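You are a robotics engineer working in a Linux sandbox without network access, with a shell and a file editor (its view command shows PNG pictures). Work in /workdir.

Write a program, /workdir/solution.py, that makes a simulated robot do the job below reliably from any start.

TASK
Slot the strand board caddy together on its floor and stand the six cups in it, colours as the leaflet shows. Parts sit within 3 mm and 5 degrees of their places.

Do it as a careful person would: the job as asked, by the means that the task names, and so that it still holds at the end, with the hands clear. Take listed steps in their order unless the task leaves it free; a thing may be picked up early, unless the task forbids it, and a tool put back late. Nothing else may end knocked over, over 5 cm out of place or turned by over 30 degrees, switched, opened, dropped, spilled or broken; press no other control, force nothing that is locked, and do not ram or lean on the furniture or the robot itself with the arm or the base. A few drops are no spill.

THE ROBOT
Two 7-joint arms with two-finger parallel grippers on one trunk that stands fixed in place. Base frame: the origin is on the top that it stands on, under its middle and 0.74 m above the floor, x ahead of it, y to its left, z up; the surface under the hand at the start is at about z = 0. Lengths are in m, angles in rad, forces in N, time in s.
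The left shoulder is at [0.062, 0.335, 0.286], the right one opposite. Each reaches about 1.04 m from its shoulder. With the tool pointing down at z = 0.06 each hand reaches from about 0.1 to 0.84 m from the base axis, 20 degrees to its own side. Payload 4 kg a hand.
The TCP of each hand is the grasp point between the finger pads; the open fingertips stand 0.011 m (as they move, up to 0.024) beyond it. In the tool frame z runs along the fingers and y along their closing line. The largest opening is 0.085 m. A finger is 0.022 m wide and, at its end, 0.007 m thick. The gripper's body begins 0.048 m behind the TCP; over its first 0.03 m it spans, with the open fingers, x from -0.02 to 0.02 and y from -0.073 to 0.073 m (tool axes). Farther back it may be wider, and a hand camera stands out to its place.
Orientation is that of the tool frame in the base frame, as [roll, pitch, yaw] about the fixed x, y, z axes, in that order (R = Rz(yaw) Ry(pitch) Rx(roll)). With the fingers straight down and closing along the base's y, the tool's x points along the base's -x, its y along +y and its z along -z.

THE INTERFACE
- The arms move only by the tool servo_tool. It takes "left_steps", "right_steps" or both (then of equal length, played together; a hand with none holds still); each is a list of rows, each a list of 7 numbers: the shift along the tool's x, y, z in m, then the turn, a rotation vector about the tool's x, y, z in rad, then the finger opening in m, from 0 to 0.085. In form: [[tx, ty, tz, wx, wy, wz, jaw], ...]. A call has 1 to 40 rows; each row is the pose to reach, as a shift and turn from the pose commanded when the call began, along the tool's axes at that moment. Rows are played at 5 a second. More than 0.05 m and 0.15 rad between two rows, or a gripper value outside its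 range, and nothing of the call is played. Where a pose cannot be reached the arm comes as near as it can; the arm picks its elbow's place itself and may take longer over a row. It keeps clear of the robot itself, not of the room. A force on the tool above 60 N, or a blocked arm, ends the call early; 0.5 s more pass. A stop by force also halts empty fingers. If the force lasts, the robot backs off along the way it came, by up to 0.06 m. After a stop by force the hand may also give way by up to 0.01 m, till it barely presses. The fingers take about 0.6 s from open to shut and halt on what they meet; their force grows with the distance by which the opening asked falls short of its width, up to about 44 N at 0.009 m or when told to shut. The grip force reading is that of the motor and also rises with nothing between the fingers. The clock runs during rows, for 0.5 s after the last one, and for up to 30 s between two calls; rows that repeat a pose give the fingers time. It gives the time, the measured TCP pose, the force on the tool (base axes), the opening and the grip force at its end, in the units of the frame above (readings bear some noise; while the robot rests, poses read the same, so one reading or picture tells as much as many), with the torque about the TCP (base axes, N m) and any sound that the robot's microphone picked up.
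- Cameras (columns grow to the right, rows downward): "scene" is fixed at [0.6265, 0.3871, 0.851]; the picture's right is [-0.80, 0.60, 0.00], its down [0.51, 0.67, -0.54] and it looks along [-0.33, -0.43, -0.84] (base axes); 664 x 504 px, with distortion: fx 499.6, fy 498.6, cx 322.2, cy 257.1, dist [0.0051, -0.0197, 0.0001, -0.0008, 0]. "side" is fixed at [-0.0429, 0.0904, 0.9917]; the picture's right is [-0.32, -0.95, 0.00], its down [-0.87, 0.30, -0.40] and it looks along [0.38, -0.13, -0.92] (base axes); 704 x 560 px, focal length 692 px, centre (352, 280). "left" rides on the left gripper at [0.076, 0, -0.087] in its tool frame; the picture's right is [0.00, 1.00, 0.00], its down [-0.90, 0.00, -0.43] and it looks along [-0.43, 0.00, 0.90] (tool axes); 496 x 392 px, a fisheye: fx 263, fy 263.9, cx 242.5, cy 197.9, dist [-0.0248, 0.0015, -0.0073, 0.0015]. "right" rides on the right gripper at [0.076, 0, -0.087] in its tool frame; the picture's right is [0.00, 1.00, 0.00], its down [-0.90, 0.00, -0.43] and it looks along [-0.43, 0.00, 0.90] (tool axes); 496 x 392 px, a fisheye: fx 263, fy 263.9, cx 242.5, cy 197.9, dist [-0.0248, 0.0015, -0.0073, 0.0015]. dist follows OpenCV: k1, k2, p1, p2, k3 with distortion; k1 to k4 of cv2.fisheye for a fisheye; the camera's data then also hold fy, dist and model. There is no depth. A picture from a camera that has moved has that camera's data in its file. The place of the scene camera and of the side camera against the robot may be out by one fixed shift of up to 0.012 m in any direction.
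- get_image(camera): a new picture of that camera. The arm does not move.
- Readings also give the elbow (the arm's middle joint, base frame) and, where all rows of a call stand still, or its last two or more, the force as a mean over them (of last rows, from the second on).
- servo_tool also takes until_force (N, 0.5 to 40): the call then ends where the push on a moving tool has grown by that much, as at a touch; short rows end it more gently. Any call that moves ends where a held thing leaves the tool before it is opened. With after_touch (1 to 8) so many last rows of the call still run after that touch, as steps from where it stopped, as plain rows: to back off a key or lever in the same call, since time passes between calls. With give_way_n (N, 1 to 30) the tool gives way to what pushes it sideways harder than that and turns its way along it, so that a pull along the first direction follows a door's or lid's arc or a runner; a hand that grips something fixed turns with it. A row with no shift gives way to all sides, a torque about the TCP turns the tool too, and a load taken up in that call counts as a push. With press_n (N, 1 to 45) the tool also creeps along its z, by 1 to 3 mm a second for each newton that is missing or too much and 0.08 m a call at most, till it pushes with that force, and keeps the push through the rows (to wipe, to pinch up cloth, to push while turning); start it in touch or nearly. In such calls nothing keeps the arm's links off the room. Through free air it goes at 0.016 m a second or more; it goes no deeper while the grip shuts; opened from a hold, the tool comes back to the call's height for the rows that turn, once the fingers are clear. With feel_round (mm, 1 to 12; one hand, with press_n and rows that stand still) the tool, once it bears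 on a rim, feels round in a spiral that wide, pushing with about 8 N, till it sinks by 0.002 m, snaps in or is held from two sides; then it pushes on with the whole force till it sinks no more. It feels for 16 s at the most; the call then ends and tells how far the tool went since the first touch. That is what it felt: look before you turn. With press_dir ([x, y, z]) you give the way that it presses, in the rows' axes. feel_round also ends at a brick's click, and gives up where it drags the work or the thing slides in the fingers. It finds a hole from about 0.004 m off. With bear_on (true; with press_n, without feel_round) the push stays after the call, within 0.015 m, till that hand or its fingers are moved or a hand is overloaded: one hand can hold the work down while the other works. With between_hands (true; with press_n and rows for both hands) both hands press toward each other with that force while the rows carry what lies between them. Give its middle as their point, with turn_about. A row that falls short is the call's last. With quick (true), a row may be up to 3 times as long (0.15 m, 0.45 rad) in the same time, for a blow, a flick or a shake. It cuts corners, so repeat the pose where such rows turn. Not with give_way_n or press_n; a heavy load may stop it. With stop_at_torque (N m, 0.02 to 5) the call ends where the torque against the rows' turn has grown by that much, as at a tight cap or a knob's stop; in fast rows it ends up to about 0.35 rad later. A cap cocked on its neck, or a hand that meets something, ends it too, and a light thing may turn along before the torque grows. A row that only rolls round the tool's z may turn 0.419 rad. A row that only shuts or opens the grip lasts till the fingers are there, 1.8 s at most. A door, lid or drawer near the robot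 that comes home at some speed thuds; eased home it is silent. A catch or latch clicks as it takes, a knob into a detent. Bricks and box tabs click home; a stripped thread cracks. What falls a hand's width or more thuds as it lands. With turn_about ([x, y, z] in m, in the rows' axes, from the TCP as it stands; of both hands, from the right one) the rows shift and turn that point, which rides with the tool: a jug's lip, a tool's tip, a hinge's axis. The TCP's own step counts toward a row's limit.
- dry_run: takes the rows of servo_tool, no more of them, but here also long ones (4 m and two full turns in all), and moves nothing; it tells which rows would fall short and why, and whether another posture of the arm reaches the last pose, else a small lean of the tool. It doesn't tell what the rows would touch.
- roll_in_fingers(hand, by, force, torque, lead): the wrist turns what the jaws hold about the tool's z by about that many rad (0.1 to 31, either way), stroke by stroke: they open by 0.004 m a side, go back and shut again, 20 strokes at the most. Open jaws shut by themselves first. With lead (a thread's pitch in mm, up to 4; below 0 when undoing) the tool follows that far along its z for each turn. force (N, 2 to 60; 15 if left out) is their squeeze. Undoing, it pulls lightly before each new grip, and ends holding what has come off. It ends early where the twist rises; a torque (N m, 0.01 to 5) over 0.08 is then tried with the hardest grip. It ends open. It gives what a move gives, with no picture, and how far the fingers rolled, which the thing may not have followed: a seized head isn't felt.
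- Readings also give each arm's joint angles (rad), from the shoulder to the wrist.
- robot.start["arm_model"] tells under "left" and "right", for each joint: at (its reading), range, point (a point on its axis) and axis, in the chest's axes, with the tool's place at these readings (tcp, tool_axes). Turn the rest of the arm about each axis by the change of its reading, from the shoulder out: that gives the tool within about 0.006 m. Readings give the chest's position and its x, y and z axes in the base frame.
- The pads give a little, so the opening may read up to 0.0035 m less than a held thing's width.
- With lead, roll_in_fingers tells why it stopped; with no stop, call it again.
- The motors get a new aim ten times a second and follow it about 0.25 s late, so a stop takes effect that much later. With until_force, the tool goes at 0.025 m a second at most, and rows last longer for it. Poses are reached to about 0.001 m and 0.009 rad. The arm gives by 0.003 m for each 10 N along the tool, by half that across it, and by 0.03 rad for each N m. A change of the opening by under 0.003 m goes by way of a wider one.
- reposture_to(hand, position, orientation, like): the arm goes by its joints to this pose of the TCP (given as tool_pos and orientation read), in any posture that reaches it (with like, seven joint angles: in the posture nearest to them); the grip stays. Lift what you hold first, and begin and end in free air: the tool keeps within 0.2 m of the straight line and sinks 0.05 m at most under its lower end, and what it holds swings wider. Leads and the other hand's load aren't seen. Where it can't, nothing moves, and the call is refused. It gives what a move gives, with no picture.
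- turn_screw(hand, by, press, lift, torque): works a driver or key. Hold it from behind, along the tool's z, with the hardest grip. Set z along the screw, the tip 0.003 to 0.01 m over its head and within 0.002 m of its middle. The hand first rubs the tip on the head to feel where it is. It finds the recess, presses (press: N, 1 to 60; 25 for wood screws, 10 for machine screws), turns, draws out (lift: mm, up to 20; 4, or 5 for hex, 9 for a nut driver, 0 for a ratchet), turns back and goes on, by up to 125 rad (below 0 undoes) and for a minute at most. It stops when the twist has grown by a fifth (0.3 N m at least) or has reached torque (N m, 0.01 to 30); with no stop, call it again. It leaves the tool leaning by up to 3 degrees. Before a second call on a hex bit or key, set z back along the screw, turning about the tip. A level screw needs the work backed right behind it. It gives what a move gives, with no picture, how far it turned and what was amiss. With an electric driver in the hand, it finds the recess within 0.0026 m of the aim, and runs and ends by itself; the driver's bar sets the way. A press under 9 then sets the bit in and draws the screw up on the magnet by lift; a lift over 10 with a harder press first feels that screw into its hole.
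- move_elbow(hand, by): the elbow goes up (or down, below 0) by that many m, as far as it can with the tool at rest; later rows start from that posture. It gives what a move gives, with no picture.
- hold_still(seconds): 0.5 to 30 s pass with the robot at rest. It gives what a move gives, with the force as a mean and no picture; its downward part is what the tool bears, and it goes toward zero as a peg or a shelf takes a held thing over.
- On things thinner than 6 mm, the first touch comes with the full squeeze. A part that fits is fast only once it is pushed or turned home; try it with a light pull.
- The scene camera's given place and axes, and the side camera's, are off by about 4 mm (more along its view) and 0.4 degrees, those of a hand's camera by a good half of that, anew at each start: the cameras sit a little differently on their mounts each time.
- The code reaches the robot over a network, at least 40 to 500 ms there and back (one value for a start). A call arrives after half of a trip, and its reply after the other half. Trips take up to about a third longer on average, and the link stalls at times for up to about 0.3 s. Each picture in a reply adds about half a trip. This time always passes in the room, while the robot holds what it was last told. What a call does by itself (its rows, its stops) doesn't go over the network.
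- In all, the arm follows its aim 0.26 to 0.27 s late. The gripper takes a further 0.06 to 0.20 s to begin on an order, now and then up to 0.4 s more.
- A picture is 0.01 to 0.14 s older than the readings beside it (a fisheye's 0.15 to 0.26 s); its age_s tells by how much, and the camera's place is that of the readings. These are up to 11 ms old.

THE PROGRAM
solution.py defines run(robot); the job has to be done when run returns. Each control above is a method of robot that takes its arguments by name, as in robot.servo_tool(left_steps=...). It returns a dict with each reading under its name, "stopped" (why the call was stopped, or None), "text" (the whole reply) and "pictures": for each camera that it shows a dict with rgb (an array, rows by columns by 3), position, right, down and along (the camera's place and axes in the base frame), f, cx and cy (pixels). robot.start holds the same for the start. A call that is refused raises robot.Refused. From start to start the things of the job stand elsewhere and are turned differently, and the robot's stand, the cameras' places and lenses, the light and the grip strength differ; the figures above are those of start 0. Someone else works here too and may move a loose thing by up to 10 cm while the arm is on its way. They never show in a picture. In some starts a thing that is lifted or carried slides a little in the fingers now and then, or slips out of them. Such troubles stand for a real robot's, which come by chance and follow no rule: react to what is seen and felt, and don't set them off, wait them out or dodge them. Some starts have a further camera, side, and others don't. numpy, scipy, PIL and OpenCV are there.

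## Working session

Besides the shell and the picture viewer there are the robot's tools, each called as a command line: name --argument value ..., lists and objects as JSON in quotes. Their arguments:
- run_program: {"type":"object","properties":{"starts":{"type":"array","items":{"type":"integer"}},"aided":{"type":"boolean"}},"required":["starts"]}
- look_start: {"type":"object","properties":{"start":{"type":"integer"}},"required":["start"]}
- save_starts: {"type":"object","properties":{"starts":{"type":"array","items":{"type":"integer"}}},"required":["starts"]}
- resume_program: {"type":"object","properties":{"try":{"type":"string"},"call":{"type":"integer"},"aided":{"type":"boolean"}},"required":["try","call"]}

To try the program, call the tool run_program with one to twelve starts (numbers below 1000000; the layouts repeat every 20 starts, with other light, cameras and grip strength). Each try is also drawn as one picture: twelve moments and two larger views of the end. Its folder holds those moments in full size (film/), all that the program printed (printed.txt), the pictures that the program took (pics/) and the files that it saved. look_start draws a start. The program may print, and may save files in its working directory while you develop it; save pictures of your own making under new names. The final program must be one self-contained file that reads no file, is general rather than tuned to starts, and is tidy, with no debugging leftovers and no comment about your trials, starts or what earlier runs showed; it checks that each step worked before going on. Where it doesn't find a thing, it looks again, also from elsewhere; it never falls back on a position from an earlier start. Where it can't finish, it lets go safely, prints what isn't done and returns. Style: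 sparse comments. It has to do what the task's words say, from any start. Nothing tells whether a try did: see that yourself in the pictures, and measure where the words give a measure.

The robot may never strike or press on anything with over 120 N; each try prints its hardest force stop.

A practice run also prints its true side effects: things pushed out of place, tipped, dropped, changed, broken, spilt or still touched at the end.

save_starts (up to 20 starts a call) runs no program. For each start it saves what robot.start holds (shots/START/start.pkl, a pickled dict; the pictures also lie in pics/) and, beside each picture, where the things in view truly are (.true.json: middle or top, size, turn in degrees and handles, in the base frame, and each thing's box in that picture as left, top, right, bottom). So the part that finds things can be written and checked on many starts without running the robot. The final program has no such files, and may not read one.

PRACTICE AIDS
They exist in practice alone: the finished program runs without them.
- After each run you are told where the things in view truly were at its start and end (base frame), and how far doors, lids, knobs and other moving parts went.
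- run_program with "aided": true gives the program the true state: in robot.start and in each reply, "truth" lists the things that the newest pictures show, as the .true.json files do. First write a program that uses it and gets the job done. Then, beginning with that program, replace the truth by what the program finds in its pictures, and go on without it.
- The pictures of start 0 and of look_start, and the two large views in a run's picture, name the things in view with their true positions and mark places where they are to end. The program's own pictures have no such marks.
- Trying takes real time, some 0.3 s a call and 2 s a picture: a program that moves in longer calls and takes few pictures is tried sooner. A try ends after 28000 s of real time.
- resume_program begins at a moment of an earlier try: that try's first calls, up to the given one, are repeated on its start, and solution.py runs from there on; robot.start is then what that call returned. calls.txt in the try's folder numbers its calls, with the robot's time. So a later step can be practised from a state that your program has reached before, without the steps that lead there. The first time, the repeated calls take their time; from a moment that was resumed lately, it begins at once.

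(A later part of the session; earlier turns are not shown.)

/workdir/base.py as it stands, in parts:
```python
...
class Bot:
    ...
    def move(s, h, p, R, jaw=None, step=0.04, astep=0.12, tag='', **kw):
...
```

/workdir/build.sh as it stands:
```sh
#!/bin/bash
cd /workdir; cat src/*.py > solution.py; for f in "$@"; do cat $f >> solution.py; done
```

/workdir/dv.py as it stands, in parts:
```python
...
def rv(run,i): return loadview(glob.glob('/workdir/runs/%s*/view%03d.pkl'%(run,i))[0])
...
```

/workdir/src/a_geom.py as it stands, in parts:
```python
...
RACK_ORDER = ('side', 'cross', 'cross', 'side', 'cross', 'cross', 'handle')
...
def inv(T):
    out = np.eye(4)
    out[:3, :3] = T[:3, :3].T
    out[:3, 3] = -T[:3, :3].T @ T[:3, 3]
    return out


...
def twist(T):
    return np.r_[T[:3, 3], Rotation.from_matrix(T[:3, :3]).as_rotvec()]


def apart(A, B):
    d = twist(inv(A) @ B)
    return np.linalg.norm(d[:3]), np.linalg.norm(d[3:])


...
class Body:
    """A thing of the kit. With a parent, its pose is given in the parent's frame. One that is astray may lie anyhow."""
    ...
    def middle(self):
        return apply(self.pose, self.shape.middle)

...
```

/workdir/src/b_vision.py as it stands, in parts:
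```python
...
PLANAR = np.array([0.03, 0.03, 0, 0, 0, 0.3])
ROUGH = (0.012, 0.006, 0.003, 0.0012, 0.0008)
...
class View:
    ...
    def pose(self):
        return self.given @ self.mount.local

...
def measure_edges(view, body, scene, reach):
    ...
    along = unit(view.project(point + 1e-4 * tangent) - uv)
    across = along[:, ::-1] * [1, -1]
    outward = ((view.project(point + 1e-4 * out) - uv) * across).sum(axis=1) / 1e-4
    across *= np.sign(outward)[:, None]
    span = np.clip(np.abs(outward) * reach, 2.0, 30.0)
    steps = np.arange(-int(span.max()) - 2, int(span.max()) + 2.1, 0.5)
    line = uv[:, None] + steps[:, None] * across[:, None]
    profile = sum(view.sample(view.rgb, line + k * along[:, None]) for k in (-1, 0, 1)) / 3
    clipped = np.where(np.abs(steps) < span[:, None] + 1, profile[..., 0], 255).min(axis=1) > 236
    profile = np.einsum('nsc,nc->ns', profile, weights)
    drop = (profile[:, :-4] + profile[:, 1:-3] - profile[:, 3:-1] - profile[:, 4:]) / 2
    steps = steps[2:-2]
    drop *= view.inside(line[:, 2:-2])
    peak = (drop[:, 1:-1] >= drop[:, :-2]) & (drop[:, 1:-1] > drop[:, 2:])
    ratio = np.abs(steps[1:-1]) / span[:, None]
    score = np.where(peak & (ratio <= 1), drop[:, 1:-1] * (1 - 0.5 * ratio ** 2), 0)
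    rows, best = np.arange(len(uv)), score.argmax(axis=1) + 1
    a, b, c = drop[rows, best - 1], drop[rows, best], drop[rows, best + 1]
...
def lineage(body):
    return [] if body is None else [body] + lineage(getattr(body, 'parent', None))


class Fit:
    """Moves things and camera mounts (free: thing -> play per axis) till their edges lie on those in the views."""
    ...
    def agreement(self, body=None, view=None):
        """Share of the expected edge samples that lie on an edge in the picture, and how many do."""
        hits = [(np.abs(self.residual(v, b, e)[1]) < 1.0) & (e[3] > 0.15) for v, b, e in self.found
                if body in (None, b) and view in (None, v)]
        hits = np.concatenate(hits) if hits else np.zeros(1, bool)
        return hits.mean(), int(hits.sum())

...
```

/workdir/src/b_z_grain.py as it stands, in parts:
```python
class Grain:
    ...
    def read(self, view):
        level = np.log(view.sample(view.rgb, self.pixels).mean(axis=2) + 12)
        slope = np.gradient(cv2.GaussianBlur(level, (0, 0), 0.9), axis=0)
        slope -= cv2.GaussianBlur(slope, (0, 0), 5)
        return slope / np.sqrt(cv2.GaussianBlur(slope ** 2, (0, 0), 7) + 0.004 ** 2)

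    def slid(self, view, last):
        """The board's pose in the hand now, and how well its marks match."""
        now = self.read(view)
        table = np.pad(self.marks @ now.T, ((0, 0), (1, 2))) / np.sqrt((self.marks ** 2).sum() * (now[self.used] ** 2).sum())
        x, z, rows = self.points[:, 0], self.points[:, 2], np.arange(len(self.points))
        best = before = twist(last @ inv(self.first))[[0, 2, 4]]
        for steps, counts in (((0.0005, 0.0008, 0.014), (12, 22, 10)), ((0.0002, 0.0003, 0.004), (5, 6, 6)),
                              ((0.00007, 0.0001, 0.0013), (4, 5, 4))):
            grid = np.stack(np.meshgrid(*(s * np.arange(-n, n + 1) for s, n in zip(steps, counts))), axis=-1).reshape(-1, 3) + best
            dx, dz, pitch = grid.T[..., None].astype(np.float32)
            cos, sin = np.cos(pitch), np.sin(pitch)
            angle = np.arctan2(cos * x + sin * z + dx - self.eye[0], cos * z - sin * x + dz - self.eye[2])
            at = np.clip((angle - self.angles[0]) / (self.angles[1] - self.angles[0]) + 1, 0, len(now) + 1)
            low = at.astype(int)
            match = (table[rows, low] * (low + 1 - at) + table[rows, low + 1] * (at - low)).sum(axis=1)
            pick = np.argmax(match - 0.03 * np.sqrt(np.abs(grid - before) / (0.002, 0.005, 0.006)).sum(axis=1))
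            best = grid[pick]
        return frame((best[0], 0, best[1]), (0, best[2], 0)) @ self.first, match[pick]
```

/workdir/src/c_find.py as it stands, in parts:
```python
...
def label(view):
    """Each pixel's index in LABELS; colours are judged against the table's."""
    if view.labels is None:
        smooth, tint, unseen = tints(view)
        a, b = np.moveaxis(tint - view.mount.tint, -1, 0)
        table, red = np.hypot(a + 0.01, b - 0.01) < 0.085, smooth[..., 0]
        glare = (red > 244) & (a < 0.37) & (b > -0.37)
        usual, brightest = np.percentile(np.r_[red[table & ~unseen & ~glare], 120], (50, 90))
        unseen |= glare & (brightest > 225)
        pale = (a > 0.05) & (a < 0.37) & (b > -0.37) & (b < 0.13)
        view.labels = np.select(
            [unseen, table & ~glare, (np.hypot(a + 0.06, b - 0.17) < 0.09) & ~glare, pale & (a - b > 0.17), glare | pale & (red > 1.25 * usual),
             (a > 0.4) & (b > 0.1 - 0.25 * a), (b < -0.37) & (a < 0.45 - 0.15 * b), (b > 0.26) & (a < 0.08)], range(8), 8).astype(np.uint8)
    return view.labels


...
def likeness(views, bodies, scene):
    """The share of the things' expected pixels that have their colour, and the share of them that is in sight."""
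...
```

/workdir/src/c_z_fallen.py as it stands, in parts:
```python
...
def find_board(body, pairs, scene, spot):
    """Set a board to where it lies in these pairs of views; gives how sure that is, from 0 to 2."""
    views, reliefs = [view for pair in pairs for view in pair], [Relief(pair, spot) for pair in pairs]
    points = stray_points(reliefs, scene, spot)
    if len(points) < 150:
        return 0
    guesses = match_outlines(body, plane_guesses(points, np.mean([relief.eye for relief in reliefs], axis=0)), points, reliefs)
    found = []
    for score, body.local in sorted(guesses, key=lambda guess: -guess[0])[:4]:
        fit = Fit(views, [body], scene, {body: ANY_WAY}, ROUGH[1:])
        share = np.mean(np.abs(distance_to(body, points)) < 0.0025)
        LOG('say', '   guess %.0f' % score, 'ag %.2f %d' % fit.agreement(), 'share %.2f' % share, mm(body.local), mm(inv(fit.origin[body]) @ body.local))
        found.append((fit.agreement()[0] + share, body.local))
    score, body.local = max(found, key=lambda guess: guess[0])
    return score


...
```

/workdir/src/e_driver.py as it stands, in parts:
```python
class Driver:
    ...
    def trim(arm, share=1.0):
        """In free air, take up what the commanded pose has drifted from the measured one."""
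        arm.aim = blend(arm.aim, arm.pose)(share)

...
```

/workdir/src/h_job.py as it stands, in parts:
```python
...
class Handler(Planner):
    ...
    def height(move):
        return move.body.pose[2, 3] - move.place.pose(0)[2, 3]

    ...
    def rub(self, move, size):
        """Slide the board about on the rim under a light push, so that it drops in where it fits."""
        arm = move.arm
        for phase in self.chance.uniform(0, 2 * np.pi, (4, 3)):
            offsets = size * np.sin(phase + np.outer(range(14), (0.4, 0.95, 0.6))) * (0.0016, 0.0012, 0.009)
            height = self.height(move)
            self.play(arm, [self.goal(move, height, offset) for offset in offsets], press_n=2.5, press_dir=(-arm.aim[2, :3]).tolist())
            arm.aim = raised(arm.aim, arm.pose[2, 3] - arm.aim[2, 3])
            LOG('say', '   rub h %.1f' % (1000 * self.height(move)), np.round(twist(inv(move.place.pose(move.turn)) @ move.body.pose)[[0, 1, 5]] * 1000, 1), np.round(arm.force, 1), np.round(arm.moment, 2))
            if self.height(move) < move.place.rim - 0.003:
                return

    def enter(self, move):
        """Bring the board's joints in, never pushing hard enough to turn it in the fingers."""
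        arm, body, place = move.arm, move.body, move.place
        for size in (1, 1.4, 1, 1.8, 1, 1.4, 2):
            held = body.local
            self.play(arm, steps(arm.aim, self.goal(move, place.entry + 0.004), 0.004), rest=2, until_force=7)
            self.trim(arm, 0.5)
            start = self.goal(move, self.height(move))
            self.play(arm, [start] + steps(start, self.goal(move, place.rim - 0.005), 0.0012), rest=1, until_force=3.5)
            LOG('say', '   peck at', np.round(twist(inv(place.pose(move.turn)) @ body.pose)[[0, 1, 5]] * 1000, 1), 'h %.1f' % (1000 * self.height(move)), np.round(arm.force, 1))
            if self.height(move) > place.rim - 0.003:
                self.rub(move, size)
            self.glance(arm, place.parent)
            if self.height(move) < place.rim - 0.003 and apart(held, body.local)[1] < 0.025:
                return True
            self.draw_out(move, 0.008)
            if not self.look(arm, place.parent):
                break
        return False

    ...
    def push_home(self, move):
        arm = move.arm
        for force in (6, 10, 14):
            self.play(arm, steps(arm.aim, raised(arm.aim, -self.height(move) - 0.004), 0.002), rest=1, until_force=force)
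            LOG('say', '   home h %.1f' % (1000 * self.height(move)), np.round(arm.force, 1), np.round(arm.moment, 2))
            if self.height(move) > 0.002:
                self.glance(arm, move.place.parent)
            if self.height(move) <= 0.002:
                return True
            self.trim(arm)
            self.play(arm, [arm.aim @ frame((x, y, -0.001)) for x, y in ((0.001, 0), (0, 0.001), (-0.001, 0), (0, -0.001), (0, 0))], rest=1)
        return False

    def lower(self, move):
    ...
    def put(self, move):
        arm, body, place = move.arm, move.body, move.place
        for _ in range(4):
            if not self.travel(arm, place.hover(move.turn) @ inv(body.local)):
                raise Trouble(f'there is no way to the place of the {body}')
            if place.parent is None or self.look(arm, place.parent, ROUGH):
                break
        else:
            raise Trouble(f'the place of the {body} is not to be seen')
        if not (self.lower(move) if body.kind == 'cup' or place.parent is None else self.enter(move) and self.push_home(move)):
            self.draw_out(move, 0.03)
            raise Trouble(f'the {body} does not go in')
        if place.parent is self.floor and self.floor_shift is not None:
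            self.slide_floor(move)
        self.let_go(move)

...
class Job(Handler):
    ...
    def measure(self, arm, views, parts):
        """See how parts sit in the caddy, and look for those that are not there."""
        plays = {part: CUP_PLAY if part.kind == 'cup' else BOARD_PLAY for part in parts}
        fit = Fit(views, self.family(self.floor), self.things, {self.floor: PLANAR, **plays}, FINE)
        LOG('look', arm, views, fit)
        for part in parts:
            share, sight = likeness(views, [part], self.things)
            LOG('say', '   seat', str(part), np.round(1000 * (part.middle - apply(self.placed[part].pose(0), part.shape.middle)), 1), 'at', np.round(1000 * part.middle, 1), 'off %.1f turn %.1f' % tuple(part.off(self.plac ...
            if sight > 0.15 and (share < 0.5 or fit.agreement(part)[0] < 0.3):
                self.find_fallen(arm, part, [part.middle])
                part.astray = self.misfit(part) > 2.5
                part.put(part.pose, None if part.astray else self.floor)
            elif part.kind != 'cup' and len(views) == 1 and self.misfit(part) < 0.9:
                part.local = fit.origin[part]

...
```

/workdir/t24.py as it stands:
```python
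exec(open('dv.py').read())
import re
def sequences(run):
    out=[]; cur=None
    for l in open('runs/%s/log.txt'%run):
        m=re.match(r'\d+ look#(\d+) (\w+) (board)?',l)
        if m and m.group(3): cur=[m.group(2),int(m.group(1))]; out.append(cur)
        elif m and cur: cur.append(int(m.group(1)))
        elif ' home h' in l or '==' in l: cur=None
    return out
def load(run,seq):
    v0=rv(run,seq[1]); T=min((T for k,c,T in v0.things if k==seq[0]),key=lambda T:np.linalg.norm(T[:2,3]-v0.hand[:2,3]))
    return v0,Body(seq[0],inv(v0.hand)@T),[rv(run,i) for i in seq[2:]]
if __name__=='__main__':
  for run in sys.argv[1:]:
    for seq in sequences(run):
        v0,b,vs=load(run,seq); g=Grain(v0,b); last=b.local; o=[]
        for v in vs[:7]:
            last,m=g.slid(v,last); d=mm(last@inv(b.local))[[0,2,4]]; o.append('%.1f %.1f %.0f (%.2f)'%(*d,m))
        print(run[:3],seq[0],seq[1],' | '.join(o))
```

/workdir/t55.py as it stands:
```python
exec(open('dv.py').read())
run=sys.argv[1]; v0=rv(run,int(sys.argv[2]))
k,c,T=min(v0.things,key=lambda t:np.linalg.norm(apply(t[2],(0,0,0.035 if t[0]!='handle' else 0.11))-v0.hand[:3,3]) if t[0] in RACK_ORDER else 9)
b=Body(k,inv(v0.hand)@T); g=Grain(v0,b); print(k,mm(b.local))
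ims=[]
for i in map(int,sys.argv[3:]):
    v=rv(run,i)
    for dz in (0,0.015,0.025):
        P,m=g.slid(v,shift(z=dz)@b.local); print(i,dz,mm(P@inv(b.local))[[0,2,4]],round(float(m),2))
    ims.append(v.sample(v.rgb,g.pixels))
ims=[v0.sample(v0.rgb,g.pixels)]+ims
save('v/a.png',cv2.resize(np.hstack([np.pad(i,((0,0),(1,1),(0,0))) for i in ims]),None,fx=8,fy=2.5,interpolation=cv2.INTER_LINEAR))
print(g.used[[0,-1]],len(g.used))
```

View /workdir/v/a.png

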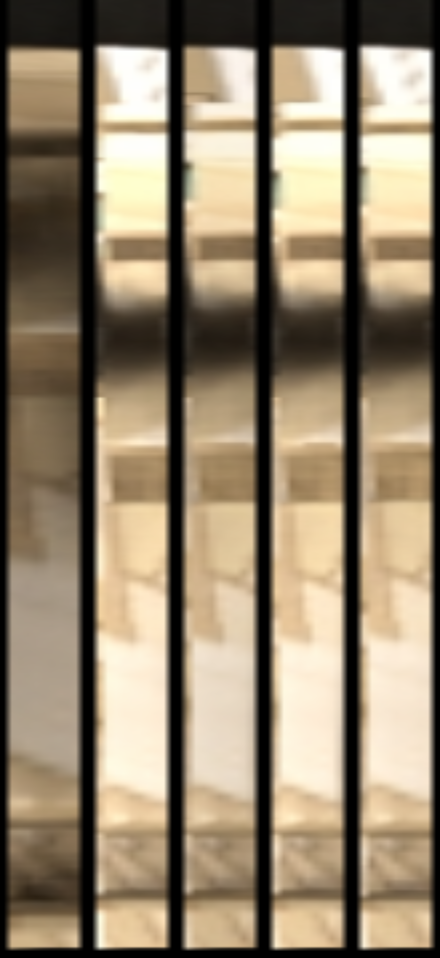

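```bash
cd /workdir; python - <<'E'
def sub(p,a,b):
    s=open(p).read(); assert s.count(a)==1,(p,a,s.count(a)); open(p,'w').write(s.replace(a,b))
sub('src/b_z_grain.py',"""        best = before = twist(last @ inv(self.first))[[0, 2, 4]]
        for steps, counts in (((0.0005, 0.0008, 0.014), (12, 22, 10)),""","""        before = twist(last @ inv(self.first))[[0, 2, 4]]
        best = before + (0, 0.012, 0)
        for steps, counts in (((0.0006, 0.0008, 0.014), (16, 27, 10)),""")
sub('src/b_vision.py',"""    clipped = np.where(np.abs(steps) < span[:, None] + 1, profile[..., 0], 255).min(axis=1) > 236
""","""    telling = profile[np.arange(len(uv)), :, weights.argmax(axis=1)]
    clipped = np.where(np.abs(steps) < span[:, None] + 1, telling, 255).min(axis=1) > 236
""")
sub('src/c_find.py',"""        unseen |= glare & (brightest > 225)
""","""        unseen |= np.where(glare, brightest > 225, (smooth[..., 2] > 246) & (b < 0.26))
""")
sub('src/h_job.py',"""            if self.height(move) < place.rim - 0.003 and apart(held, body.local)[1] < 0.025:
                return True
""","""            if self.height(move) < place.rim - 0.003 and apart(held, body.local)[1] < 0.015 and self.push_home(move):
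                return True
""")
sub('src/h_job.py',"""        arm = move.arm
        for force in (6, 10, 14):""","""        arm, held = move.arm, move.body.local
        for force in (6, 10, 14):""")
sub('src/h_job.py',"""            if self.height(move) <= 0.002:
                return True
            self.trim(arm)
""","""            if self.height(move) <= 0.002:
                return True
            if apart(held, move.body.local)[1] > 0.025:
                break
            self.trim(arm)
""")
sub('src/h_job.py',"""else self.enter(move) and self.push_home(move)):""","""else self.enter(move)):""")
E
OMP_NUM_THREADS=1 python t55.py 027_start36 11 12 13 | head -5;  OMP_NUM_THREADS=1 python t24.py 027_start76 027_start74 027_start35 019_start24 | cut -c1-170
cat > t56.py <<'E'
exec(open('dv.py').read())
# rate the rack again in saved views
run=sys.argv[1]
for i in map(int,sys.argv[2:]):
    v=rv(run,i); things=[Body(k,T,colour=c) for k,c,T in v.things]; rack=things[2]
    for b in things:
        if b.kind in RACK_ORDER and np.linalg.norm(b.middle[:2]-rack.middle[:2])<0.12 and b.pose[2,3]<0.018: b.put(b.pose,rack)
    fam=[b for b in things if rack in lineage(b)]
    f=Fit([v],fam,things,{rack:PLANAR},ROUGH); print(i,'ag %.2f %d'%f.agreement(),'like %.2f %.2f'%likeness([v],fam,things))
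E
OMP_NUM_THREADS=1 python t56.py 027_start74 135 138 139 140 142 143 144 145 146 147 148 149
```

```text
side [   4.2    0.    36.  3129.4   -0.7 -276.1]
12 0 [ 4.9 26.7  0. ] 0.49
12 0.015 [ 4.9 26.6  0. ] 0.49
12 0.025 [ 4.9 26.5  0. ] 0.49
13 0 [ 4.9 26.1  0. ] 0.52
027 side 11 0.0 0.0 0 (0.82) | -0.3 -1.1 0 (0.19) | -0.3 -1.1 0 (0.19) | -0.3 6.7 0 (0.11)
027 side 24 
027 side 25 -0.0 0.0 0 (0.95) | -0.0 0.0 0 (0.96)
027 side 32 0.0 0.0 0 (0.60) | 0.0 0.0 0 (0.61)
027 cross 39 -0.0 0.0 0 (0.73) | -1.4 3.0 0 (0.75)
027 cross 46 0.0 0.0 0 (0.76) | 0.0 2.6 0 (0.73)
027 cross 53 -0.0 0.0 0 (0.79) | -0.0 0.0 0 (0.78)
027 handle 60 0.0 0.0 0 (0.85) | 0.0 0.0 0 (0.85)
027 cross 66 -0.0 0.0 0 (0.79) | -0.0 0.0 0 (0.78) | -0.0 0.0 0 (0.77) | -0.0 0.0 0 (0.78)
027 handle 75 -0.0 0.0 0 (0.75) | -0.0 0.0 0 (0.73)
027 side 11 0.0 0.0 0 (0.69) | 0.0 0.0 0 (0.68)
027 side 18 0.0 4.0 0 (0.61) | 0.0 4.0 0 (0.61)
027 cross 25 0.1 14.4 0 (0.56) | 0.1 14.4 0 (0.55)
027 cross 32 0.0 0.7 0 (0.57) | 0.0 0.7 0 (0.57)
027 cross 39 0.0 0.0 0 (0.62) | 0.0 0.0 0 (0.58)
027 handle 46 0.0 0.0 0 (0.75) | 0.0 0.0 0 (0.64) | 0.0 5.5 0 (0.61) | 0.0 5.5 0 (0.29) | 0.0 5.5 0 (0.67) | 0.0 11.5 0 (0.60) | 0.0 11.5 0 (0.62)
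027 handle 59 
027 handle 60 0.0 0.0 0 (0.42) | 0.0 0.0 0 (0.42) | 0.0 0.0 0 (0.44) | 0.0 0.0 0 (0.44) | 0.0 0.0 0 (0.44) | 0.0 0.0 0 (0.44) | 0.0 0.0 0 (0.43)
027 handle 75 
027 handle 76 -0.0 0.0 0 (0.52) | -0.0 0.0 0 (0.33) | -0.0 0.0 0 (0.50) | -0.0 0.0 0 (0.32) | -0.0 0.0 0 (0.48) | -0.0 0.0 0 (0.33) | -0.0 0.0 0 (0.50)
027 handle 88 
027 handle 89 0.0 -0.7 0 (0.28) | 0.0 1.3 0 (0.34) | -0.5 1.3 0 (0.39) | -0.5 0.1 0 (0.27) | -0.5 1.4 0 (0.33) | -0.5 0.4 0 (0.26) | -0.5 1.7 0 (0.33)
027 handle 101 
027 handle 102 0.1 4.7 0 (0.67) | 0.1 4.7 0 (0.67) | 0.1 5.0 0 (0.66)
027 cross 109 0.0 0.0 0 (0.69) | 0.0 0.0 0 (0.65)
027 side 11 -0.0 7.1 0 (0.57) | -0.0 7.1 0 (0.55)
027 side 18 0.0 -0.0 0 (0.66) | 0.0 -0.0 0 (0.55)
027 cross 25 0.0 0.0 0 (0.86) | 0.0 0.0 0 (0.87)
027 cross 32 0.0 -0.0 0 (0.84) | 0.0 -0.0 0 (0.85)
027 cross 39 0.0 0.0 0 (0.86) | 0.0 0.0 0 (0.87)
027 handle 46 -0.0 0.0 0 (0.91) | -0.0 0.0 0 (0.91)
027 cross 52 0.0 0.0 0 (0.87) | 0.0 0.0 0 (0.87)
027 handle 59 0.0 -0.0 0 (0.76) | 0.0 -0.0 0 (0.77)
019 side 11 0.0 0.0 0 (0.74) | 0.0 0.0 0 (0.71)
019 side 18 0.0 0.0 0 (0.76) | 0.0 0.0 0 (0.79)
019 cross 25 0.0 0.0 0 (0.70) | 0.0 0.0 0 (0.70)
019 cross 32 -0.0 0.0 0 (0.80) | -0.0 0.0 0 (0.81)
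019 cross 39 -0.0 0.0 0 (0.80) | -0.0 0.0 0 (0.63)
019 handle 46 -0.0 4.1 0 (0.77) | -0.0 4.1 0 (0.79) | -0.0 4.1 0 (0.77) | -0.0 3.8 0 (0.76)
019 cross 54 -0.0 0.0 0 (0.70) | -0.0 0.0 0 (0.59)
019 handle 61 0.0 0.0 0 (0.75) | 0.0 0.0 0 (0.75)
135 ag 0.93 232 like 0.74 0.44
138 ag 0.84 222 like 0.79 0.49
139 ag 0.80 286 like 0.91 0.59
140 ag 0.78 324 like 0.79 0.52
142 ag 0.91 229 like 0.70 0.41
143 ag 0.74 242 like 0.88 0.48
144 ag 0.79 322 like 0.77 0.44
145 ag 0.75 261 like 0.87 0.40
146 ag 0.92 323 like 0.64 0.44
147 ag 0.72 231 like 0.88 0.48
148 ag 0.66 252 like 0.70 0.40
149 ag 0.73 253 like 0.87 0.39
```

```bash
cd /workdir; ./build.sh dev_tail.py; df -h /workdir | tail -1; du -sh runs
```

```text
/dev/vda        252G  8.6G   73G  11% /
6.3G	runs
```

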